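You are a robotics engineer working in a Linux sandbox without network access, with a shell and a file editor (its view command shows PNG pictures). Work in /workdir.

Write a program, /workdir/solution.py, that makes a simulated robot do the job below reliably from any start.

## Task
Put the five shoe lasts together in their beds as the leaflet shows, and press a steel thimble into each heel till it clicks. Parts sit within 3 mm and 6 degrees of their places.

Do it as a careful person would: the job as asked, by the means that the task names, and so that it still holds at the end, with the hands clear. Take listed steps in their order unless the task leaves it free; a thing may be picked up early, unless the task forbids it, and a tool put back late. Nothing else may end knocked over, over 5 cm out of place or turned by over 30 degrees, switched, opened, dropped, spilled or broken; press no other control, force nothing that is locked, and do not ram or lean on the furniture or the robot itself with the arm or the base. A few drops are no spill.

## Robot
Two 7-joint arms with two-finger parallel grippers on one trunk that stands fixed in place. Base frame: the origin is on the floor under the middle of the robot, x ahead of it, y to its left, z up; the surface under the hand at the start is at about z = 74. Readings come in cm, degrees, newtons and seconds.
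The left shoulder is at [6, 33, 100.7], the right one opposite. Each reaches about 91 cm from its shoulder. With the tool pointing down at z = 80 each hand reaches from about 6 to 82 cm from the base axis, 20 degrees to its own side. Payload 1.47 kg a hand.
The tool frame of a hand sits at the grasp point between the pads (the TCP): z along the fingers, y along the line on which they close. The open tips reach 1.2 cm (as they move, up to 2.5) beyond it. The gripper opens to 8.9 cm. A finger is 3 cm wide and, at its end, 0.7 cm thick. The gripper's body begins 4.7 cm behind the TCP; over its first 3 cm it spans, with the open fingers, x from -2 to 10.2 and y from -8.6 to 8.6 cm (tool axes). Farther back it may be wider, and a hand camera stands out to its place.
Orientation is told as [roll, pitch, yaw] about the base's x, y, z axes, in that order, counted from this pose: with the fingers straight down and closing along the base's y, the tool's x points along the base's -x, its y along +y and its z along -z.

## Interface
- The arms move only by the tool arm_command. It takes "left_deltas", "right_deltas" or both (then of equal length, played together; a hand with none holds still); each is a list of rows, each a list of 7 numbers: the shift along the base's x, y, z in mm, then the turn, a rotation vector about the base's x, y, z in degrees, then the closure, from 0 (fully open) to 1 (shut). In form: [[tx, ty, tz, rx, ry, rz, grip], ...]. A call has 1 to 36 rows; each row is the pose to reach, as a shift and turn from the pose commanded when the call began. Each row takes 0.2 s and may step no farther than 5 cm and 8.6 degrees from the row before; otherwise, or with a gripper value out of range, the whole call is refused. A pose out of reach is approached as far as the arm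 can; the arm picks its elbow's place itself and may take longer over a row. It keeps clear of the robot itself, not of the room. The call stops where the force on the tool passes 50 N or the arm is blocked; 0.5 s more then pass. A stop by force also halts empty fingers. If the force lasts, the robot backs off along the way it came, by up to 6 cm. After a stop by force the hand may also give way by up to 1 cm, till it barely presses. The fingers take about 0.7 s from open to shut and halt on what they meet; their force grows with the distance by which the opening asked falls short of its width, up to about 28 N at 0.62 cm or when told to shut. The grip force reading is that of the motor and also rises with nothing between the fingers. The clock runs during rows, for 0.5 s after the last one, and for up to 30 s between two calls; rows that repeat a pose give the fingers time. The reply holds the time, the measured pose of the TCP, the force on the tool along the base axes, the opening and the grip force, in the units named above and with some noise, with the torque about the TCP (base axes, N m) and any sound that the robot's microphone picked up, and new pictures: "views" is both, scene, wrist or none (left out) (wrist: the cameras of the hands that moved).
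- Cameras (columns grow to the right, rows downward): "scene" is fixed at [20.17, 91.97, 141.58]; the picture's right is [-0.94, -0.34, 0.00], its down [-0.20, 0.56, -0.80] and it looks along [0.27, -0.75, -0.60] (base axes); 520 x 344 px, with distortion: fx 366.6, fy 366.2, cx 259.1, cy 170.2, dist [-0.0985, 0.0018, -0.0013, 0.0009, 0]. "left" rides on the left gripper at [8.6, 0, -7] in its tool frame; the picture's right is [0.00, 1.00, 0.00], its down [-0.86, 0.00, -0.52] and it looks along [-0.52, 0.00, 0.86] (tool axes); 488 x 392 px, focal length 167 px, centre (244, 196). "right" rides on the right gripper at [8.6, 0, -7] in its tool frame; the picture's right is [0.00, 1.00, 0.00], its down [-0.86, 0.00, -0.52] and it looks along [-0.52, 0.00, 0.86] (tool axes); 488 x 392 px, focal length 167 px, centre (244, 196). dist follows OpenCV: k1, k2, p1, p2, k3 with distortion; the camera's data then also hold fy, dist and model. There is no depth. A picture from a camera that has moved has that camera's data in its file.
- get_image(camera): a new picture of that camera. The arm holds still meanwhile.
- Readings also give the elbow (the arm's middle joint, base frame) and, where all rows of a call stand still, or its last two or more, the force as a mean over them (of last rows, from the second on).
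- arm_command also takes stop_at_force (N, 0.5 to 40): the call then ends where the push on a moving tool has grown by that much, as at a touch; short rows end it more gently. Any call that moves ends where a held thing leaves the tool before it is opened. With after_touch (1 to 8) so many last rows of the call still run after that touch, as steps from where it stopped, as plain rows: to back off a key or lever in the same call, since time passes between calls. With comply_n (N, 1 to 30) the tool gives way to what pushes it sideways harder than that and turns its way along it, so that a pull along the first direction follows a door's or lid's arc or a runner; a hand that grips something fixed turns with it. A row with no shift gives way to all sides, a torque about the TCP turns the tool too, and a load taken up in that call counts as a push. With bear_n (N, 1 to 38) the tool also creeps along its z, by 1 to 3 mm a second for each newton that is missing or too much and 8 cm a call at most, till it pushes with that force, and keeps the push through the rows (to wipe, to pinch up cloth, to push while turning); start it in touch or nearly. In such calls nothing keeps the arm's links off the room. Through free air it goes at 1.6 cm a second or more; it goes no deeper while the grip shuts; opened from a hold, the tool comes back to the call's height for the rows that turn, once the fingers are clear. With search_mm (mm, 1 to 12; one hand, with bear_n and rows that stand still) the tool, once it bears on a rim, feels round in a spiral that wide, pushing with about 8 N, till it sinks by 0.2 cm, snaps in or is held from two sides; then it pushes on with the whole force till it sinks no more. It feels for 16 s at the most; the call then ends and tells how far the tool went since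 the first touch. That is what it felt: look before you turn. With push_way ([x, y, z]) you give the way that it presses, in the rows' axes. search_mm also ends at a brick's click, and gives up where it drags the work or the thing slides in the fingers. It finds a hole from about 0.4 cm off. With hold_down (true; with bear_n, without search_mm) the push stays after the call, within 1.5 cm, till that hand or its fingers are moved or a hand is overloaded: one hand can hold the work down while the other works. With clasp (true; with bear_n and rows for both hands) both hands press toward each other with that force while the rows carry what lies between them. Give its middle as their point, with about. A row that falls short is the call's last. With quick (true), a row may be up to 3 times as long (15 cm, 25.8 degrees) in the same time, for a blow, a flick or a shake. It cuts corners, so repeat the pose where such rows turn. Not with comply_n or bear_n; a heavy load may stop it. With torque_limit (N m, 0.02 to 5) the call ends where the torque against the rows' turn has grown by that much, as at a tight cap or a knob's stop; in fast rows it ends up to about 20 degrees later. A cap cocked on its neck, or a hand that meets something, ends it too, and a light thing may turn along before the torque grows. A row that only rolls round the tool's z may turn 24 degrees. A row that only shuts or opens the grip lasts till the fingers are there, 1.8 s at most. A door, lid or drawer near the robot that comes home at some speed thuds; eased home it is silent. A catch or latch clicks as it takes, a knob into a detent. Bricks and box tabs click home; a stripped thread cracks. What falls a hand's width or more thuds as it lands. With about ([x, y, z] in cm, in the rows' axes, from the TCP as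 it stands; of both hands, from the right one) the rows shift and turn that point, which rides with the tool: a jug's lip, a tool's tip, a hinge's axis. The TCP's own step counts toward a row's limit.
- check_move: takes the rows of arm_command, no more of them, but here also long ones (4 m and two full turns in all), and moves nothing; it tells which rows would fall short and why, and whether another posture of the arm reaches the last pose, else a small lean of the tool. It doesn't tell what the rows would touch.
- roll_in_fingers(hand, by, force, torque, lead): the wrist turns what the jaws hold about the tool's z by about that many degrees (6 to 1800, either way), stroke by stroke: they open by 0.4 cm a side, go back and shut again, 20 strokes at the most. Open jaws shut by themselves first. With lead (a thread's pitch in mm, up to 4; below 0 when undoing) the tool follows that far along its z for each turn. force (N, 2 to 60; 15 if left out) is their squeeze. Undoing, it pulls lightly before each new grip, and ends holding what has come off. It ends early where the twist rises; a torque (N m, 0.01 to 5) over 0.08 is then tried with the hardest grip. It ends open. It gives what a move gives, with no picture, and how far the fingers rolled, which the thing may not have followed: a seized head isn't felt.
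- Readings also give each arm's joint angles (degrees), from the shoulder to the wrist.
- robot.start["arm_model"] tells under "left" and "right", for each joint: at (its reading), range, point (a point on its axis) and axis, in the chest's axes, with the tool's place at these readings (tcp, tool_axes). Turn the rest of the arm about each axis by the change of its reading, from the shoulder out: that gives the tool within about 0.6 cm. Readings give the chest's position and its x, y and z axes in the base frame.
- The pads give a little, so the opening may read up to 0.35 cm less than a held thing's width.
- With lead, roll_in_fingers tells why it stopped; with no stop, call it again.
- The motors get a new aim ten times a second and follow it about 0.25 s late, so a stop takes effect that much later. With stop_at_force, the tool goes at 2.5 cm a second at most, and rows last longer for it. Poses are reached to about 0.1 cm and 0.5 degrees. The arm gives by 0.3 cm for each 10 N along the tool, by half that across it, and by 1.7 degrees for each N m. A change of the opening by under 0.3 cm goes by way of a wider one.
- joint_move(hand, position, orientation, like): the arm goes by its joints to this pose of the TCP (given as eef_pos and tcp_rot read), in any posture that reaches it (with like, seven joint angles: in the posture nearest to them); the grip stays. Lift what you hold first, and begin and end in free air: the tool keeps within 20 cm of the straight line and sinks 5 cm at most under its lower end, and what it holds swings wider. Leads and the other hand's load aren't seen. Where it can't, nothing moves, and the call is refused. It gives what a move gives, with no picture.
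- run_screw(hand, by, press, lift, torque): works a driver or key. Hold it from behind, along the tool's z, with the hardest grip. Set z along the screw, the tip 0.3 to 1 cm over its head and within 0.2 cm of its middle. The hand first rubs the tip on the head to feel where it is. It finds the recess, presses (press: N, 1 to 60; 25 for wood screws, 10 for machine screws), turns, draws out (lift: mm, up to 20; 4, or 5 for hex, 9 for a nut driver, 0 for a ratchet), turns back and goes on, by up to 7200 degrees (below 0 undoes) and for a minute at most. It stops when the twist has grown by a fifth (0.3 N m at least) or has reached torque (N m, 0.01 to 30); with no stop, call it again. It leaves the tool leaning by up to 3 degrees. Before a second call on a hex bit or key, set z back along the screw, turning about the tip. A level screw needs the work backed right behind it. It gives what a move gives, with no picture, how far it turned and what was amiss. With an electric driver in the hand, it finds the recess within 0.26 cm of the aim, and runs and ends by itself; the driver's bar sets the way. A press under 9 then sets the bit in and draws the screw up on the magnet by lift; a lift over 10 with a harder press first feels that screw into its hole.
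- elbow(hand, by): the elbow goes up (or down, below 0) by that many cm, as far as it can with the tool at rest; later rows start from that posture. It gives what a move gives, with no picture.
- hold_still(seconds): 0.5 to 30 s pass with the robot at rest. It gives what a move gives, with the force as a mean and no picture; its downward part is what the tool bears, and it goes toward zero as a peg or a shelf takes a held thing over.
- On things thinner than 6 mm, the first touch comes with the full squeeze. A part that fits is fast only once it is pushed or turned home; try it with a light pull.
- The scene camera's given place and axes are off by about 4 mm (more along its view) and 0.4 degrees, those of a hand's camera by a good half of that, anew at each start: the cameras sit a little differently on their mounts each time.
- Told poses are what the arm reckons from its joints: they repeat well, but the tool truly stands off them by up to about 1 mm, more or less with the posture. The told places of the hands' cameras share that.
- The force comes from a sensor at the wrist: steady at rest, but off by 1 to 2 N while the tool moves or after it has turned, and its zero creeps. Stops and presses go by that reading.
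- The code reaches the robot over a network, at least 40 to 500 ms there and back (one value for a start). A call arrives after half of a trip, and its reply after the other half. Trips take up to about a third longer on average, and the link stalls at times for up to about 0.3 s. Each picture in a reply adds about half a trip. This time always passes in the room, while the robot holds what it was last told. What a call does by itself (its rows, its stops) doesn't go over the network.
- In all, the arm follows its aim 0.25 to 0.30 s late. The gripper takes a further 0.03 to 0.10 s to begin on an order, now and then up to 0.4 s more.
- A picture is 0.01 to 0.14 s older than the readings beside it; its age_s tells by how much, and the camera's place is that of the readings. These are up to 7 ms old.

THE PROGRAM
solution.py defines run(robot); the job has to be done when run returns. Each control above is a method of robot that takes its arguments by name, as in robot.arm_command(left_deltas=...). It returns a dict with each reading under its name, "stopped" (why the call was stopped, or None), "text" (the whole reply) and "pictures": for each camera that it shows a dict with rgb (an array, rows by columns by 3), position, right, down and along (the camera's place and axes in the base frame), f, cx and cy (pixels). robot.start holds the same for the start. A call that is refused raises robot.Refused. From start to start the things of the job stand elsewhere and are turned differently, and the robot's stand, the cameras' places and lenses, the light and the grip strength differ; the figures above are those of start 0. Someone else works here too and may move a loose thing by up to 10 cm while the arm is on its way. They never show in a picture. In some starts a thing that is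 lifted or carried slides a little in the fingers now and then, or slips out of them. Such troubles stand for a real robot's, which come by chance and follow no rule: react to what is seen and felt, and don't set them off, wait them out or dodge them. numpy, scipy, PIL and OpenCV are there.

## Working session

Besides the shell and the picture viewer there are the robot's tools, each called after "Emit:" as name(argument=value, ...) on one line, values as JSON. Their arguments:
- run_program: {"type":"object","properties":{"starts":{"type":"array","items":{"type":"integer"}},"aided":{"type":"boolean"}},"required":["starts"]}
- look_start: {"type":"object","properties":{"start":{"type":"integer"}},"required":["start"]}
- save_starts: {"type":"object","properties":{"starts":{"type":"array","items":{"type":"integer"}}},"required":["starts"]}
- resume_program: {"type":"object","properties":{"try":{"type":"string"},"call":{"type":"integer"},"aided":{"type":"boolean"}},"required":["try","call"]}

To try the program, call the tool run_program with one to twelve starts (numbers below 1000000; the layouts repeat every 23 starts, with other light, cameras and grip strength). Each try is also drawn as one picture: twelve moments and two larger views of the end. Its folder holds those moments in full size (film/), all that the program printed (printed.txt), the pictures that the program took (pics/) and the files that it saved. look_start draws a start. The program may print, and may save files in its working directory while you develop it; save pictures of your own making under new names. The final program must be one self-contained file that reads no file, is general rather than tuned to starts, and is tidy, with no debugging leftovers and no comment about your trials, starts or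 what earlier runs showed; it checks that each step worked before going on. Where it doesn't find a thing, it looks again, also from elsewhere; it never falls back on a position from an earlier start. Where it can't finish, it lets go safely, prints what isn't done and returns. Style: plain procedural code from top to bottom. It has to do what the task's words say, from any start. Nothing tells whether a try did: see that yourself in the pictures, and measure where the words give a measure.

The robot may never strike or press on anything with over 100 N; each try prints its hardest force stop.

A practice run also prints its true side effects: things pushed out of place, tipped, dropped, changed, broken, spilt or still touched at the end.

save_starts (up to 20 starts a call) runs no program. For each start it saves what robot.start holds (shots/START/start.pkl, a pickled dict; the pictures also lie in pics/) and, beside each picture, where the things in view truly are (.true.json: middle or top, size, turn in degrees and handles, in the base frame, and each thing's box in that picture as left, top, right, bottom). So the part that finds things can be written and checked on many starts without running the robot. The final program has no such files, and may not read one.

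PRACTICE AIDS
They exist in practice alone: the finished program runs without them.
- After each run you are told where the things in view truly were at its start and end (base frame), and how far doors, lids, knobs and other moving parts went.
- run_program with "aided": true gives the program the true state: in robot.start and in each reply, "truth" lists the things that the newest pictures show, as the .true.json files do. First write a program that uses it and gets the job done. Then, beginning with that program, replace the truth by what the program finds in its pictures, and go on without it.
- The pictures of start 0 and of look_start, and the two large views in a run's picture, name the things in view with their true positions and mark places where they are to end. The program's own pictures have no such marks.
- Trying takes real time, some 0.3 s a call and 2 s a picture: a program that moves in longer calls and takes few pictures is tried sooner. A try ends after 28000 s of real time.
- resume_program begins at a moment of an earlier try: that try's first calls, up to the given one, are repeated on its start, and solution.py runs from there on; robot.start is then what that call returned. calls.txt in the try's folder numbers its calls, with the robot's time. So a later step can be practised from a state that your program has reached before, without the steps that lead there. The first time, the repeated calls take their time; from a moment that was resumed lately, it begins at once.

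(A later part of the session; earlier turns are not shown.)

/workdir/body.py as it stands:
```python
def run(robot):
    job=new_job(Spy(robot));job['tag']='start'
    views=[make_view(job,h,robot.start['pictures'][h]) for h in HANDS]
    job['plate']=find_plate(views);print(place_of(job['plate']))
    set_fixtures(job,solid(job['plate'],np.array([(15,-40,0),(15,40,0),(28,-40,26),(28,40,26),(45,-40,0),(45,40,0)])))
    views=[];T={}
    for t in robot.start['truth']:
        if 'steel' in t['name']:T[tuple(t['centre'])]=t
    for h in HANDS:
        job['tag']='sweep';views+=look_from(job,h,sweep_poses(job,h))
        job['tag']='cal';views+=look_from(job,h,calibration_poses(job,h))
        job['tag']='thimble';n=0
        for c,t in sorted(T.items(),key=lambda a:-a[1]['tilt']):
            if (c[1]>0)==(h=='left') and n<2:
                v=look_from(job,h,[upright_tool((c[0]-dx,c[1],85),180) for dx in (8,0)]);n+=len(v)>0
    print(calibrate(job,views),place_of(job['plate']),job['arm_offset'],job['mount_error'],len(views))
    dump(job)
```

View /workdir/v/a.png

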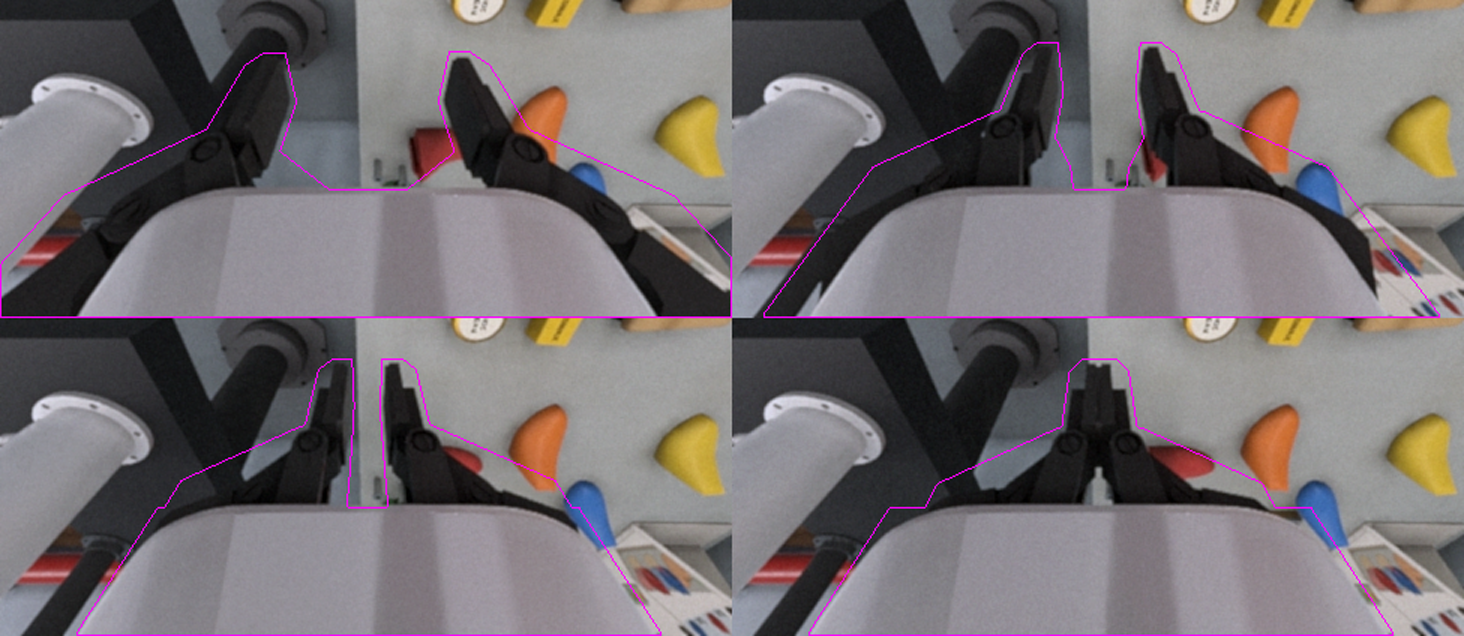

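```bash
cd /workdir && ls && wc -l src/*.py body.py && cat src/a_base.py
```

```text
ba.py
ba2.py
body.py
devlib.py
export.py
lib.py
mk.sh
mont.py
pics
plate0.py
plate_fit.pkl
plate_init.pkl
runs
shape.py
shape_fit.pkl
shots
solution.py
src
start0
swiv.py
top.py
truth.py
v
  256 src/a_base.py
  210 src/b_arm.py
  208 src/c_cam.py
   26 src/dev.py
   55 src/g_survey.py
   17 body.py
  772 total
"""Put five shoe lasts together in their beds and press a thimble into each heel.

Lengths are in cm, angles in degrees, forces in N. Poses are 4 x 4 matrices in the base frame.
Both halves of a last share one frame: origin on the sole under the dovetail, x toward the toe, z up.
A thimble's frame has its origin in its foot and z toward its flange.
"""
import itertools

import cv2
import numpy as np
from scipy.interpolate import CubicSpline
from scipy.ndimage import gaussian_filter1d
from scipy.spatial.transform import Rotation

# ---------------------------------------------------------------- the robot

HANDS = ("left", "right")
OTHER = {"left": "right", "right": "left"}
SIDE = {"left": 1, "right": -1}
SHOULDER = {"left": np.array([6, 33, 100.7]), "right": np.array([6, -33, 100.7])}
UPPER_ARM, FOREARM, WRIST_OFFSET, HAND_LENGTH = 29.77, 35.1, 7.6, 24.68
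UPPER_ARM_CRANK, FOREARM_CRANK = 10.16, 12.75
OPEN = 8.9
CAMERA_MOUNT = np.array([[0, -0.85627, -0.51653, 8.57],
                         [1, 0, 0, 0],
                         [0, -0.51653, 0.85627, -7.03],
                         [0, 0, 0, 1]])
X, Y, Z = np.eye(3)
POINT_DOWN = np.diag([-1.0, 1, -1, 1])

# ---------------------------------------------------------------- the bench

TABLE = 74.0
BED_FLOOR = TABLE + 1.2
PLATE_TOP = TABLE + 1.7
# The plate is screwed to the bench. Its frame is that of the middle last, and these are given in it.
PLATE_CORNERS = ((-9.5, -19.4), (10.9, 19.4))
BENCH_CORNERS = ((-23.6, -46.0), (45.0, 70.0))
WALL_Y = -55.0
BED_STEP = (0.265, -7.4, 0)
BED_GROWTH = np.array([0.0422, 0.0268])
BED_OUTLINE = np.array([
    (-6.59, 0.55), (-6.65, -0.26), (-6.35, -1.00), (-5.83, -1.60), (-5.13, -1.94), (-4.40, -2.12),
    (-3.65, -2.20), (-2.91, -2.22), (-2.16, -2.21), (-1.43, -2.15), (-0.70, -2.10), (0.04, -2.09),
    (0.77, -2.14), (1.50, -2.24), (2.22, -2.39), (2.93, -2.61), (3.66, -2.74), (4.41, -2.81),
    (5.16, -2.80), (5.90, -2.73), (6.64, -2.58), (7.36, -2.34), (8.04, -1.99), (8.65, -1.50),
    (9.11, -0.84), (9.14, -0.03), (8.68, 0.60), (8.15, 1.14), (7.54, 1.58), (6.90, 1.96),
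    (6.21, 2.26), (5.51, 2.52), (4.78, 2.70), (4.04, 2.79), (3.29, 2.81), (2.54, 2.77),
    (1.81, 2.68), (1.07, 2.60), (0.34, 2.49), (-0.39, 2.40), (-1.13, 2.34), (-1.86, 2.29),
    (-2.59, 2.26), (-3.33, 2.22), (-4.08, 2.19), (-4.83, 2.07), (-5.55, 1.79), (-6.17, 1.30)])

# ---------------------------------------------------------------- the parts

COLOURS = ("yellow", "green", "orange", "blue", "red")  # sizes 21 to 25, beds from left to right
HUES = (46, 120, 22, 216, 2.5)
WOOD = len(COLOURS)
# Cross-sections of size 23: share of the length, middle y, bottom z, top z, half widths at SECTION_LEVELS.
SECTION_LEVELS = np.array([0, 0.07, 0.25, 0.5, 0.76, 0.94, 1])
SECTIONS = {
    "forepart": np.array([
        [0.000, 0.19, 0.00, 5.36, 1.81, 2.08, 2.17, 1.96, 1.61, 1.31, 1.24],
        [0.081, 0.21, 0.00, 5.32, 1.93, 2.09, 2.21, 2.03, 1.69, 1.32, 1.13],
        [0.201, 0.21, 0.00, 4.55, 2.05, 2.24, 2.38, 2.19, 1.80, 1.31, 1.02],
        [0.362, 0.08, 0.00, 3.42, 2.32, 2.50, 2.65, 2.46, 1.98, 1.34, 1.01],
        [0.543, -0.06, 0.03, 2.52, 2.36, 2.53, 2.65, 2.46, 1.98, 1.31, 0.88],
        [0.715, -0.23, 0.05, 2.08, 2.08, 2.21, 2.28, 2.12, 1.73, 1.20, 0.80],
        [0.856, -0.35, 0.07, 1.84, 1.53, 1.62, 1.69, 1.54, 1.22, 0.83, 0.50],
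        [0.952, -0.43, 0.08, 1.55, 0.87, 0.92, 0.95, 0.86, 0.66, 0.43, 0.22],
        [0.996, -0.41, 0.08, 1.18, 0.37, 0.38, 0.39, 0.34, 0.24, 0.15, 0.08],
        [1.004, -0.40, 0.08, 1.00, 0.17, 0.19, 0.19, 0.15, 0.10, 0.06, 0.03]]),
    "heel": np.array([
        [-1.000, 0.00, 0.00, 5.60, 0.27, 0.33, 0.36, 0.32, 0.22, 0.10, 0.04],
        [-0.990, 0.00, 0.00, 5.60, 0.46, 0.52, 0.53, 0.48, 0.37, 0.28, 0.18],
        [-0.945, 0.00, 0.00, 5.60, 0.95, 1.05, 1.09, 1.00, 0.83, 0.68, 0.60],
        [-0.850, 0.00, 0.00, 5.60, 1.43, 1.55, 1.64, 1.48, 1.23, 1.03, 0.94],
        [-0.700, 0.00, 0.00, 5.60, 1.73, 1.87, 1.96, 1.78, 1.48, 1.26, 1.14],
        [-0.500, 0.00, 0.00, 5.60, 1.81, 1.98, 2.06, 1.87, 1.57, 1.31, 1.19],
        [-0.250, 0.08, 0.00, 5.60, 1.83, 1.98, 2.07, 1.89, 1.58, 1.32, 1.21],
        [0.000, 0.19, 0.00, 5.60, 1.83, 2.04, 2.13, 1.93, 1.61, 1.32, 1.17]])}
LENGTH_SHARE = {"forepart": 0.58, "heel": 0.42}
TONGUE_DEPTH = 0.745
HEEL_HEIGHT = 5.6
HOLE_FROM_BACK = 2.56
THIMBLE_LENGTH, THIMBLE_RADIUS, FLANGE_RADIUS, FLANGE_THICKNESS, BORE_RADIUS = 2.8, 0.6, 0.8, 0.2, 0.42
# Centre of mass, and the directions that point down when the thing is at rest, upright first.
CENTRES = {"forepart": (3.25, 0.05, 1.7), "heel": (-3.08, 0.04, 2.64), "thimble": (0, 0, 1.5)}
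RESTS = {
    "forepart": ((0, 0, -1), (0.36, 0.73, 0.58), (0.19, -0.83, 0.52), (0.44, 0, 0.9), (-0.92, 0.39, 0),
                 (-0.88, -0.48, 0)),
    "heel": ((0, 0, -1), (-0.08, 0.98, 0.19), (0.03, -0.98, 0.19), (1, 0, 0), (0, 0, 1)),
    "thimble": ((0, 0, -1), (1, 0, -0.08), (0, 0, 1))}


# ---------------------------------------------------------------- geometry

def norm(v):
    return np.linalg.norm(v, axis=-1)


def unit(v):
    return v / np.maximum(norm(v), 1e-9)[..., None]


def dot(a, b):
    return (a * b).sum(-1)


def across(v, axis):
    """The share of v that is square to the axis."""
    return v - dot(v, axis)[..., None] * axis


def angle_about(a, b, axis):
    return np.degrees(np.arctan2(dot(np.cross(a, b), axis), dot(a, b)))


def angle_between(a, b):
    return np.degrees(np.arccos(np.clip(dot(unit(a), unit(b)), -1, 1)))


def shift(v):
    v = np.asarray(v, float)
    pose = np.tile(np.eye(4), v.shape[:-1] + (1, 1))
    pose[..., :3, 3] = v
    return pose


def turn(vector):
    vector = np.asarray(vector, float)
    pose = shift(0 * vector)
    matrices = Rotation.from_rotvec(vector.reshape(-1, 3), degrees=True).as_matrix()
    pose[..., :3, :3] = matrices.reshape(vector.shape + (3,))
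    return pose


def turn_onto(a, b):
    """The least turn that takes the direction a onto b."""
    axis = np.cross(a, b)
    return turn((unit(axis) if norm(axis) > 1e-6 else X) * angle_between(a, b))


def turn_between(a, b):
    """The rotation vector, in base axes, from pose a to pose b."""
    return Rotation.from_matrix(b[:3, :3] @ a[:3, :3].T).as_rotvec(degrees=True)


def about(point, rotation):
    return shift(point) @ rotation @ shift(-np.asarray(point))


def place_of(pose):
    return pose[..., :3, 3]


def apply(pose, points):
    return np.asarray(points) @ pose[:3, :3].T + pose[:3, 3]


def at_height(xy, z):
    xy = np.asarray(xy, float)
    return np.concatenate([xy, np.zeros(xy.shape[:-1] + (1,)) + np.asarray(z)[..., None]], -1)


def grid(*axes):
    return np.stack(np.meshgrid(*axes, indexing="ij"), -1)


def box_corners(low, high):
    return np.array(list(itertools.product(*zip(low, high))), float)


def outline_normals(outline):
    tangent = unit(np.roll(outline, -1, -2) - np.roll(outline, 1, -2))
    return np.stack([tangent[..., 1], -tangent[..., 0]], -1)


# ---------------------------------------------------------------- shapes

def last_lofts(kind, size):
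    """Rings of points, in order along x, for the body and, on a forepart, the tongue."""
    table = SECTIONS[kind]
    x = np.outer(table[:, 0], np.ones(7)) * (21 + size) / 1.5 * LENGTH_SHARE[kind]
    z = table[:, 2:3] + (table[:, 3:4] - table[:, 2:3]) * SECTION_LEVELS
    flanks = []
    for side in (1, -1):
        flank = np.stack([x, (table[:, 1:2] + side * table[:, 4:]) * (5.2 + 0.15 * size) / 5.5, z], -1)
        for axis in (0, 1):
            count = flank.shape[axis]
            spline = CubicSpline(np.arange(count), flank, axis=axis, bc_type="natural")
            flank = spline(np.arange(0, count - 0.9, 0.5))
        flanks.append(flank[:, ::side])
    lofts = [np.concatenate(flanks, 1)]
    if kind == "forepart":
        heights = (0.3, 2.3, 4.36, 4.6, 4.6, 4.36, 2.3, 0.3)
        widths = (1, 1, 1, 0.2, -0.2, -1, -1, -1)
        lofts.append(np.array([[(depth, half * w, h) for w, h in zip(widths, heights)]
                               for depth, half in ((-TONGUE_DEPTH, 0.6), (0, 0.33))]))
    return lofts


def circle(radius, z, count=24):
    angles = np.linspace(0, 2 * np.pi, count, endpoint=False)
    return at_height(radius * np.stack([np.cos(angles), np.sin(angles)], -1), z)


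def thimble_lofts():
    neck = THIMBLE_LENGTH - FLANGE_THICKNESS
    return [np.array([circle(THIMBLE_RADIUS, 0), circle(THIMBLE_RADIUS, neck)]),
            np.array([circle(FLANGE_RADIUS, neck), circle(FLANGE_RADIUS, THIMBLE_LENGTH)])]


def mesh_edges(lofts):
    """One row for each directed edge: its two corners, its own face and the face across it."""
    faces, first = [], 0
    for loft in lofts:
        index = first + np.arange(loft[..., 0].size).reshape(loft.shape[:2])
        beside = np.roll(index, -1, 1)
        faces += list(np.stack([index[:-1], beside[:-1], beside[1:], index[1:]], -1).reshape(-1, 4))
        faces += [index[0, ::-1], index[-1]]
        first += index.size
    owner = {edge: i for i, face in enumerate(faces) for edge in zip(face, np.roll(face, -1))}
    return np.array([(a, b, face, owner[b, a]) for (a, b), face in owner.items()])


def new_thing(kind, size=None):
    """A forepart, heel or thimble whose pose is not known yet."""
    centre = np.array(CENTRES[kind], float)
    if kind == "thimble":
        name, lofts = "thimble", thimble_lofts()
    else:
        name, lofts = f"{COLOURS[size]} {kind}", last_lofts(kind, size)
        centre[0] *= (21 + size) / 23
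    pieces = [lofts[0][:8], lofts[0][7:], lofts[1]] if kind == "forepart" else lofts
    return {"name": name, "kind": kind, "size": size, "centre": centre, "pose": None, "lofts": lofts,
            "points": np.concatenate([loft.reshape(-1, 3) for loft in lofts]),
            "edges": mesh_edges(lofts), "pieces": [piece.reshape(-1, 3) for piece in pieces]}


def centre_of(thing):
    return apply(thing["pose"], thing["centre"])


def bed_pose(job, size):
    return job["plate"] @ shift(np.multiply(BED_STEP, size - 2))


def bed_outlines():
    return np.array([BED_OUTLINE * (1 + BED_GROWTH * k) + np.multiply(BED_STEP[:2], k) for k in range(-2, 3)])


def depth_within(job, corners, points):
    """How far the points lie inside a rectangle of the plate's frame."""
    local = apply(np.linalg.inv(job["plate"]), points)[..., :2]
    return np.minimum(local - corners[0], corners[1] - local).min(-1)
```

```bash
cd /workdir && cat src/b_arm.py
```

```text
# ---------------------------------------------------------------- kinematics, with the elbow up

def solve_arm(hand, poses):
    """For tool poses: joint angles, the reach to spare (below 0 if out of reach), elbow and wrist."""
    axis, shoulder = poses[..., :3, 2], SHOULDER[hand]
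    hand_root = place_of(poses) - HAND_LENGTH * axis
    outward = unit(across((hand_root - shoulder) * (1, 1, 0), axis))
    for _ in range(14):
        wrist = hand_root - WRIST_OFFSET * outward
        span, ahead = norm(wrist - shoulder), unit(wrist - shoulder)
        above = unit(across(Z, ahead))
        dip = np.arccos(np.clip((span ** 2 + FOREARM ** 2 - UPPER_ARM ** 2) / (2 * span * FOREARM), -1, 1))
        dip = dip[..., None]
        roll_dip = dip + np.radians(FOREARM_CRANK)
        forearm = np.cos(roll_dip) * ahead - np.sin(roll_dip) * above
        outward = unit(outward + unit(across(forearm, axis)))
    elbow = wrist - FOREARM * (np.cos(dip) * ahead - np.sin(dip) * above)
    heading = unit(ahead * (1, 1, 0))
    hinge, sign = np.cross(Z, heading), -SIDE[hand]
    joints = np.stack([
        sign * angle_about(X, heading, Z),
        angle_about(Z, elbow - shoulder, hinge) - UPPER_ARM_CRANK,
        0 * span,
        angle_about(elbow - shoulder, wrist - elbow, hinge) + UPPER_ARM_CRANK + FOREARM_CRANK,
        sign * angle_about(hinge, np.cross(forearm, axis), forearm),
        angle_between(forearm, axis),
        sign * angle_about(outward, poses[..., :3, 0], axis)], -1)
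    usable = ((abs(joints[..., 6]) < 167) & (abs(joints[..., 5] - 72) < 54) & (abs(joints[..., 4]) < 120)
              & (angle_between(outward, across(forearm, axis)) < 3) & (span > 21))
    return joints, np.where(usable, UPPER_ARM + FOREARM - 0.5 - span, -10), elbow, wrist


def pose_of_joints(hand, joints):
    """The tool poses for rows of joint angles."""
    q = np.moveaxis(np.asarray(joints, float), -1, 0)[..., None]
    sign = -SIDE[hand]
    return (shift(SHOULDER[hand]) @ turn(sign * q[0] * Z) @ turn(q[1] * Y) @ turn(sign * q[2] * Z)
            @ shift(apply(turn(UPPER_ARM_CRANK * Y), UPPER_ARM * Z)) @ turn(q[3] * Y)
            @ shift(apply(turn(-FOREARM_CRANK * Y), FOREARM * Z)) @ turn(sign * q[4] * Z) @ turn(q[5] * Y)
            @ shift((-WRIST_OFFSET, 0, HAND_LENGTH)) @ turn((sign * q[6] + 180) * Z))


def upright_tool(place, yaw):
    return shift(place) @ turn(yaw * Z) @ POINT_DOWN


# ---------------------------------------------------------------- clearance

def tip_reach(gap):
    """How far the fingertips stand beyond the TCP at this opening."""
    return np.sqrt(5.47 ** 2 - (gap / 2 - 0.95) ** 2) - 3.0


def hand_balls(gap):
    """Balls (x, y, z, radius) that cover the hand, in the tool frame. All but the fingers' are padded."""
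    tip, half = tip_reach(gap), gap / 2
    balls = [(9.4, 0, -8.4, 2.4), (7, 0, -10, 1.6), (5, 0, -11.5, 1.6), (-4, 0, -9.3, 3), (-4, 0, -11.5, 3)]
    balls += [(0, 0, z, 5.2) for z in (-13.5, -17, -21, -25)]
    for side in (1, -1):
        balls += [(x, side * (half + 0.35), tip - 0.33, 0.37) for x in (-1.2, -0.6, 0, 0.6, 1.2)]
        balls += [(x, side * (half + 0.58), tip - up, 0.65) for x in (-1, 0, 1) for up in (1.3, 2.2, 3.1, 4)]
        balls += [(0, side * (half + 0.6), tip - 5.4, 1.4), (0, side * (3.8 + 0.4 * gap), tip - 6.9, 1.7)]
        balls += [(0, side * y, z, r) for y in (1, 3) for z, r in ((-7, 2.5), (-10, 3.6))]
    return np.array(balls)


def solid(pose, points, pad=0.0):
    """A convex obstacle round the points: its bounding planes and its bounding ball."""
    normals = unit(np.array([n for n in itertools.product((-3, -1, 0, 1, 3), repeat=3)
                             if 3 in np.abs(n) and (0 in n or 1 not in np.abs(n))], float)) @ pose[:3, :3].T
    points = apply(pose, points)
    middle = (points.min(0) + points.max(0)) / 2
    return normals, (points @ normals.T).max(0) + pad, middle, norm(points - middle).max() + pad


def half_space(point, normal):
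    return normal[None], np.array([dot(point, normal)]), point, np.inf


def obstacles(job, hand, without=()):
    """Everything that this hand must keep off, but for the things named."""
    found = [half_space(TABLE * Z, Z)] + job["fixtures"] + job["clutter"]
    for thing in job["things"]:
        if thing["pose"] is not None and not any(thing is other for other in without):
            found += [solid(thing["pose"], piece) for piece in thing["pieces"]]
    if hand:
        found.append(solid(park_pose(OTHER[hand]), box_corners((-30, -9, -32), (11, 9, 3)), 1.0))
    return found


def ball_clearance(solids, centres, radii):
    """The least distance, up to 3 cm, from each row of balls to the solids."""
    radii = np.broadcast_to(radii, centres.shape[:-1]).ravel()
    flat = centres.reshape(-1, 3)
    squares = dot(flat, flat)
    least = np.full(len(flat), 3.0)
    for normals, offsets, middle, size in solids:
        near = np.flatnonzero(squares - 2 * flat @ middle + middle @ middle < (size + radii + 3) ** 2)
        least[near] = np.minimum(least[near], (flat[near] @ normals.T - offsets).max(1) - radii[near])
    return least.reshape(centres.shape[:-1]).min(-1)


def clearance(solids, hand, poses, gap, load=None):
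    """The clearance of hand, arm and load (points in the tool frame) at each of the tool poses."""
    balls = hand_balls(gap)
    if load is not None:
        balls = np.concatenate([balls, np.c_[load, np.full(len(load), 0.3)]])
    centres = np.einsum("mij,nj->mni", poses[:, :3, :3], balls[:, :3]) + place_of(poses)[:, None]
    _, _, elbow, wrist = solve_arm(hand, poses)
    arm = np.stack([wrist, (wrist + elbow) / 2, elbow], 1)
    return ball_clearance(solids, np.concatenate([centres, arm], 1), np.r_[balls[:, 3], 8, 8, 8])


# ---------------------------------------------------------------- moving

def note(job, reply):
    job["readings"].update({key: value for key, value in reply.items() if key != "pictures"})
    return reply


def told_pose(job, hand):
    pose = shift(job["readings"][f"{hand}_eef_pos"])
    pose[:3, :3] = Rotation.from_euler("xyz", job["readings"][f"{hand}_tcp_rot"], degrees=True).as_matrix()
    return pose @ POINT_DOWN


def tool_pose(job, hand):
    return shift(job["arm_offset"][hand] + job["tool_offset"][hand]) @ told_pose(job, hand)


def finger_gap(job, hand):
    return float(np.clip(job["readings"][f"{hand}_finger_gap"], 0, OPEN))


def send(job, hand, steps, **options):
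    """Play rows of (shift, turn) with the present grip."""
    rows = [[float(v) for v in (*np.multiply(step[:3], 10), *step[3:], job["closure"][hand])] for step in steps]
    return note(job, job["robot"].arm_command(**{f"{hand}_deltas": rows}, **options))


def move_by(job, hand, way, rotation=(0, 0, 0), speed=12.0, **options):
    """A straight move that starts and ends softly."""
    count = int(np.clip(np.ceil(max(norm(way) / (0.2 * speed), norm(rotation) / 4)), 1, 34))
    shares = (1 - np.cos(np.pi * np.arange(1, count + 1) / count)) / 2
    return send(job, hand, np.outer(np.r_[shares, 1, 1], np.r_[way, rotation]), **options)


def move_to(job, hand, goal, **options):
    here = tool_pose(job, hand)
    return move_by(job, hand, place_of(goal) - place_of(here), turn_between(here, goal), **options)


def set_gap(job, hand, gap):
    job["closure"][hand] = float(np.clip(1 - gap / OPEN, 0, 1))
    return send(job, hand, np.zeros((1, 6)))


def drawn_back(hand, pose, distance):
    """The pose raised, and pulled in if it is far from the shoulder."""
    inward = (SHOULDER[hand] - place_of(pose)) * (1, 1, 0)
    pull = np.clip((norm(inward) - 40) / 30, 0, 1)
    return shift(distance * (Z + pull * unit(inward))) @ pose


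def travel(job, hand, goal, load=None, without=()):
    """Go to a pose in free air by the joints, on the shortest clear route. Tells whether it got there."""
    solids = obstacles(job, hand, without)
    gap = finger_gap(job, hand)
    for rise_here, rise_there in ((0, 0), (0, 4), (4, 0), (4, 4), (0, 10), (10, 0), (9, 9), (16, 16)):
        here = tool_pose(job, hand)
        ends = ((here, rise_here), (goal, rise_there))
        route = np.array([drawn_back(hand, pose, rise) for pose, rise in ends if rise] + [goal])
        joints, spare, _, _ = solve_arm(hand, route)
        if spare.min() < -0.3:
            continue
        stations = np.r_[[job["readings"][f"{hand}_joint angles"]], joints]
        path = np.concatenate([np.linspace(a, b, 40) for a, b in zip(stations, stations[1:])])
        room = clearance(solids, hand, pose_of_joints(hand, path), gap, load)
        if room.min() < min(1.2, room[0] - 0.1, room[-1] - 0.1):
            continue
        if all(swing(job, hand, pose, like) for pose, like in zip(route, joints)):
            return True
    return False


def swing(job, hand, goal, like):
    place = place_of(goal) - job["arm_offset"][hand] - job["tool_offset"][hand]
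    angles = Rotation.from_matrix((goal @ POINT_DOWN)[:3, :3]).as_euler("xyz", degrees=True)
    try:
        note(job, job["robot"].joint_move(hand=hand, position=place.tolist(), orientation=angles.tolist(),
                                          like=like.tolist()))
    except job["robot"].Refused:
        return False
    return norm(place_of(tool_pose(job, hand)) - place_of(goal)) < 1.0


def park_pose(hand):
    return upright_tool(SHOULDER[hand] + (21, 0, 2), 180)


def park(job, hand):
    goal = park_pose(hand)
    return norm(place_of(tool_pose(job, hand)) - place_of(goal)) < 1.0 or travel(job, hand, goal)


def go(job, hand, goal, load=None, without=()):
    """Travel with the other arm out of the way."""
    return park(job, OTHER[hand]) and travel(job, hand, goal, load, without)
```

```bash
cd /workdir && cat src/c_cam.py src/g_survey.py src/dev.py body.py
```

```text
# ---------------------------------------------------------------- pictures

def chroma(image):
    red, green, blue = np.moveaxis(image, -1, 0)
    return np.stack([red - (green + blue) / 2, (green - blue) * 0.866], -1)


def hue_axis(hue):
    return np.array([np.cos(np.radians(hue)), np.sin(np.radians(hue))], np.float32)


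def white_balanced(rgb):
    """The picture scaled so that its commonest tint, that of the bench, is a mid grey."""
    image = rgb.astype(np.float32)
    samples = image[:300:3, ::3].reshape(-1, 3) + 1
    samples = samples[(samples.min(1) > 0.62 * samples.max(1)) & (samples.mean(1) > 0.6 * samples.mean())]
    tints = samples / samples.mean(1, keepdims=True)
    white = np.median(tints, 0)
    for _ in range(3):
        apart = abs(tints - white).max(1)
        white = np.median(tints[apart <= np.median(apart)], 0)
    return image * (150 / np.median(samples.mean(1)) / white).astype(np.float32)


def colour_labels(image):
    """For each pixel the index of its part colour, WOOD, or -1."""
    hue, saturation, value = cv2.split(cv2.cvtColor(cv2.GaussianBlur(image, (0, 0), 0.7), cv2.COLOR_RGB2HSV))
    labels = np.full(hue.shape, -1, np.int8)
    bands = ((WOOD, 22, 42, 0.25), (0, 40, 62, 0.42), (1, 90, 160, 0.2), (2, 13, 28, 0.55), (3, 195, 235, 0.36),
             (4, -12, 12, 0.42))
    for label, low, high, least in bands:
        labels[((hue - low) % 360 < high - low) & (saturation > least) & (saturation * value > 12)] = label
    return labels


def make_view(job, hand, picture):
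    camera = shift(picture["position"])
    axes = np.array([picture["right"], picture["down"], picture["along"]], float).T
    camera[:3, :3] = Rotation.from_matrix(axes).as_matrix()
    image = white_balanced(picture["rgb"])
    view = {"hand": hand, "told": camera, "image": image, "labels": colour_labels(image),
            "focal": picture["f"], "middle": np.array([picture["cx"], picture["cy"]]) - 0.5,
            "gap": finger_gap(job, hand)}
    locate_view(job, view)
    return view


def camera_pose(view, arm_offset, mount_error):
    return shift(arm_offset) @ view["told"] @ shift(mount_error[:3]) @ turn(mount_error[3:])


def locate_view(job, view):
    """Apply the calibration to a view, and mark the pixels that its own hand hides."""
    hand = view["hand"]
    view["camera"] = camera_pose(view, job["arm_offset"][hand], job["mount_error"][hand])
    view["tool"] = shift(job["arm_offset"][hand]) @ view["told"] @ np.linalg.inv(CAMERA_MOUNT)
    tip, half = tip_reach(view["gap"]), view["gap"] / 2
    finger = box_corners((-1.55, half, tip - 4.6), (1.55, half + 1.25, tip - 0.9))
    finger = np.r_[finger, box_corners((-1.55, half, tip - 1), (1.55, half + 0.7, tip))]
    link = np.r_[box_corners((-1.4, half, tip - 6.5), (1.4, half + 1.4, tip - 4)),
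                 box_corners((-1, 1, -7), (1, 5 + 0.45 * view["gap"], tip - 5.8))]
    body = box_corners((-2, -5.2, -7.5), (2.1, 5.2, -4.6))
    hidden = silhouette(view, view["tool"], [body, finger, link, finger * (1, -1, 1), link * (1, -1, 1)])
    view["hidden"] = grown(hidden, 2)


def look(job, hand):
    view = make_view(job, hand, job["robot"].get_image(camera=hand)["pictures"][hand])
    job["tool_offset"][hand] += place_of(view["tool"]) - place_of(tool_pose(job, hand))
    return view


def project(view, points, camera=None):
    camera = view["camera"] if camera is None else camera
    local = (points - place_of(camera)) @ camera[:3, :3]
    return local[..., :2] / np.maximum(local[..., 2:], 0.3) * view["focal"] + view["middle"]


def back_project(view, pixel, z):
    """Where the ray through a pixel meets the level z."""
    ray = view["camera"][:3, :3] @ np.r_[(pixel - view["middle"]) / view["focal"], 1]
    eye = place_of(view["camera"])
    return eye + ray * (z - eye[2]) / min(ray[2], -1e-3)


def sample(channel, pixels):
    """The channel's values at a 2-D array of pixels; NaN outside the picture."""
    return cv2.remap(channel, pixels.astype(np.float32), None, cv2.INTER_LINEAR, borderValue=(np.nan,) * 4)


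def masked(channel, hidden):
    return np.where(hidden, np.nan, channel).astype(np.float32)


def grown(mask, pixels):
    return cv2.dilate(mask.astype(np.uint8), np.ones((2 * pixels + 1,) * 2, np.uint8)) > 0


def silhouette(view, pose, pieces):
    mask = np.zeros(view["labels"].shape, np.uint8)
    for piece in pieces:
        pixels = np.round(project(view, apply(pose, piece)).clip(-3000, 3000) * 4).astype(np.int32)
        cv2.fillConvexPoly(mask, cv2.convexHull(pixels), 1, shift=2)
    return mask > 0


def find_edges(channel, pixels, normals, reach):
    """Along each normal the place where the channel falls most steeply, and by how much it falls."""
    steps = np.arange(-reach - 2, reach + 2.01, 0.25)
    profiles = sample(channel, pixels[:, None] + steps[:, None] * normals[:, None])
    seen = np.isfinite(profiles).all(1)
    profiles = np.nan_to_num(profiles)
    slope = -gaussian_filter1d(profiles, 3, axis=1, order=1, mode="nearest")
    row, peak = np.arange(len(pixels)), slope[:, 8:-8].argmax(1) + 8
    before, top, after = slope[row, peak - 1], slope[row, peak], slope[row, peak + 1]
    offset = steps[peak] + 0.25 * np.clip((before - after) / (2 * (before - 2 * top + after) - 1e-6), -1, 1)
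    fall = (profiles[row, peak - 8] - profiles[row, peak + 8]) * (top >= np.maximum(before, after))
    return pixels + offset[:, None] * normals, np.where(seen, fall, np.nan)


def robust_step(misfit, values, spread, scale):
    """One Gauss-Newton step that discounts misfits beyond the scale and keeps values within their spread."""
    errors = misfit(values)
    slopes = np.stack([(misfit(values + 1e-3 * step) - errors) * 1e3 for step in np.eye(len(values))], -1)
    prior = 0.25 / np.square(spread)
    step = np.zeros(len(values))
    for _ in range(3):
        weighted = slopes.T / (1 + ((errors + slopes @ step) / scale) ** 2)
        step = -np.linalg.solve(weighted @ slopes + np.diag(prior), weighted @ errors + prior * values)
    return values + step


def top_down(views, channels, points):
    """The channels of all views sampled at a 2-D array of points; NaN where a view does not see them."""
    return np.array([sample(masked(channel, view["hidden"]), project(view, points))
                     for view, channel in zip(views, channels)])


def mean_seen(values, axis=0):
    return np.nansum(values, axis) / np.maximum(np.isfinite(values).sum(axis), 1)


# ---------------------------------------------------------------- the plate, and calibrating on it

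def find_plate(views):
    """The plate's rough pose from the pattern of its five wooden beds, or None."""
    cell = 0.25
    xs, ys = np.arange(20, 100, cell), np.arange(-60, 60, cell)
    wood = top_down(views, [view["labels"] == WOOD for view in views], at_height(grid(xs, ys), PLATE_TOP))
    wood = mean_seen(wood).astype(np.float32)
    best, pose = 0.6, None
    for yaw in np.arange(-20, 21, 2):
        pattern = np.zeros((104, 168), np.float32)
        outlines = apply(turn(yaw * Z), at_height(bed_outlines(), 0))[..., 1::-1] / cell + (84, 52)
        cv2.fillPoly(pattern, list(np.round(outlines).astype(np.int32)), 1)
        _, score, _, (column, row) = cv2.minMaxLoc(cv2.matchTemplate(wood, pattern, cv2.TM_CCOEFF_NORMED))
        if score > best:
            best, pose = score, shift((xs[row + 52], ys[column + 84], BED_FLOOR)) @ turn(yaw * Z)
    return pose


def bed_edges(view, camera, plate, reach):
    """Points of the beds' outlines (plate frame), where the picture shows them, and their normals there."""
    outlines = bed_outlines()
    points, outward = outlines.reshape(-1, 2), outline_normals(outlines).reshape(-1, 2)
    eye = apply(np.linalg.inv(plate), place_of(camera))
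    points = at_height(points, (PLATE_TOP - BED_FLOOR) * (dot(eye[:2] - points, outward) > 0))
    pixels = project(view, apply(plate, points), camera)
    normals = -outline_normals(pixels.reshape(outlines.shape)).reshape(-1, 2)
    light = view["image"] if reach > 2 else view["image"] ** 2 / 300
    covered = view["hidden"] | ((view["labels"] >= 0) & (view["labels"] != WOOD))
    found, fall = find_edges(masked(light[..., 0] - light[..., 2], covered), pixels, normals, reach)
    good = fall > 12
    return points[good], found[good], normals[good]


def calibrate(job, views):
    """Fit the plate's pose, each camera's seat on its mount and each arm's offset to the beds' outlines."""
    rough = job["plate"]

    def plate_at(values):
        return shift((*values[:2], 0)) @ rough @ turn(values[2] * Z)

    def camera_at(values, view):
        own = values[3:].reshape(2, 9)[HANDS.index(view["hand"])]
        return camera_pose(view, own[:3], own[3:])

    def misfit(values):
        plate = plate_at(values)
        return np.concatenate([dot(project(view, apply(plate, points), camera_at(values, view)) - found, normals)
                               for view, (points, found, normals) in zip(views, edges)])

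    values = np.zeros(21)
    spread = np.r_[2, 2, 3, np.tile([0.05, 0.05, 0.02, 0.3, 0.3, 0.5, 0.3, 0.3, 0.3], 2)]
    for reach in (7, 5, 4, 3, 2, 1.5, 1.5):
        edges = [bed_edges(view, camera_at(values, view), plate_at(values), reach) for view in views]
        values = robust_step(misfit, values, spread, reach / 4)
    errors = abs(misfit(values))
    if len(errors) < 300 or np.median(errors) > 0.45:
        return False
    job["plate"] = plate_at(values)
    for hand, own in zip(HANDS, values[3:].reshape(2, 9)):
        job["arm_offset"][hand], job["mount_error"][hand] = own[:3], own[3:]
    for view in views:
        locate_view(job, view)
    return True


# ---------------------------------------------------------------- surveying the bench

def new_job(robot):
    things = [new_thing(kind, size) for kind in ("forepart", "heel") for size in range(len(COLOURS))]
    job = {"robot": robot, "readings": {}, "things": things, "plate": None, "fixtures": [], "clutter": [],
           "closure": dict.fromkeys(HANDS, 0.0)}
    for name, count in (("arm_offset", 3), ("tool_offset", 3), ("mount_error", 6)):
        job[name] = {hand: np.zeros(count) for hand in HANDS}
    note(job, robot.start)
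    return job


def set_fixtures(job, leaflet):
    plate = job["plate"]
    low, high = PLATE_CORNERS
    job["fixtures"] = [solid(plate, box_corners((*low, -2), (*high, PLATE_TOP - BED_FLOOR))),
                       half_space(apply(plate, WALL_Y * Y), plate[:3, 1]), leaflet]


def look_from(job, hand, poses):
    """Take a picture from each of the tool poses that the hand can get to."""
    views = []
    solids = obstacles(job, hand)
    for pose in poses:
        here = tool_pose(job, hand)
        if solve_arm(hand, pose)[1] < 0 or clearance(solids, hand, pose[None], finger_gap(job, hand))[0] < 1:
            continue
        line = shift(np.linspace(place_of(here) - place_of(pose), 0, 12)) @ pose
        joints, spare, _, _ = solve_arm(hand, line)
        straight = (views and norm(turn_between(here, pose)) < 3 and spare.min() > 0 and np.ptp(joints[:, 6]) < 90
                    and clearance(solids, hand, line, finger_gap(job, hand)).min() > 1)
        if straight or go(job, hand, pose):
            move_to(job, hand, pose, speed=15)
            views.append(look(job, hand))
    return views


def sweep_poses(job, hand):
    """Tool poses from which the camera covers this hand's half of the bench."""
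    stations = [(-14, y) for y in (-3, 9, 21, 33)] + [(8, y) for y in (35, 22, 9, -4)]
    poses = []
    for x, y in stations:
        pose = job["plate"] @ upright_tool((x, SIDE[hand] * (y + 8.6), 16), SIDE[hand] * 90)
        nearer = shift(np.outer(np.arange(20), -X)) @ pose
        poses.append(nearer[np.argmax(solve_arm(hand, nearer)[1] > 1)])
    return poses


def calibration_poses(job, hand):
    """Tool poses that show the plate with the camera turned and tilted in different ways."""
    stations = (((-4, 3, 12), 0, 0), ((-7, -1, 10), -90, -20), ((-6, 5, 10), 180, 10))
    return [job["plate"] @ upright_tool((x, SIDE[hand] * y, z), SIDE[hand] * yaw) @ turn(tilt * Y)
            for (x, y, z), yaw, tilt in stations]



# ---- development only
import pickle, time
SHOTS=[];TIMES={}
class Spy:
    def __init__(s,r): s.r=r; s.start=r.start; s.Refused=r.Refused; s.truth=r.start.get('truth'); s.n=0
    def __getattr__(s,name):
        def f(**k):
            t=time.time(); s.n+=1
            try: r=getattr(s.r,name)(**k)
            except s.Refused as e: print('REFUSED',name,e); raise
            finally: TIMES.setdefault(name,[]).append(time.time()-t)
            if r.get('stopped'): print('  [%d] stop:'%s.n,r['stopped'][:150])
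            if r.get('truth') and r.get('pictures'): s.truth=r['truth']
            return r
        return f
_make_view=make_view
def make_view(job,hand,picture):
    v=_make_view(job,hand,picture)
    SHOTS.append(dict(hand=hand,picture=picture,gap=v['gap'],truth=job['robot'].truth,tag=job.get('tag'),call=job['robot'].n)); v['n']=len(SHOTS)-1
    return v
def dump(job=None):
    pickle.dump(SHOTS,open('shots.pkl','wb'))
    if job: pickle.dump({k:v for k,v in job.items() if k in('arm_offset','mount_error','plate')},open('job.pkl','wb'))
    print({k:(len(v),round(sum(v))) for k,v in TIMES.items()})
np.set_printoptions(precision=2,suppress=True,linewidth=200)
def run(robot):
    job=new_job(Spy(robot));job['tag']='start'
    views=[make_view(job,h,robot.start['pictures'][h]) for h in HANDS]
    job['plate']=find_plate(views);print(place_of(job['plate']))
    set_fixtures(job,solid(job['plate'],np.array([(15,-40,0),(15,40,0),(28,-40,26),(28,40,26),(45,-40,0),(45,40,0)])))
    views=[];T={}
    for t in robot.start['truth']:
        if 'steel' in t['name']:T[tuple(t['centre'])]=t
    for h in HANDS:
        job['tag']='sweep';views+=look_from(job,h,sweep_poses(job,h))
        job['tag']='cal';views+=look_from(job,h,calibration_poses(job,h))
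        job['tag']='thimble';n=0
        for c,t in sorted(T.items(),key=lambda a:-a[1]['tilt']):
            if (c[1]>0)==(h=='left') and n<2:
                v=look_from(job,h,[upright_tool((c[0]-dx,c[1],85),180) for dx in (8,0)]);n+=len(v)>0
    print(calibrate(job,views),place_of(job['plate']),job['arm_offset'],job['mount_error'],len(views))
    dump(job)
```

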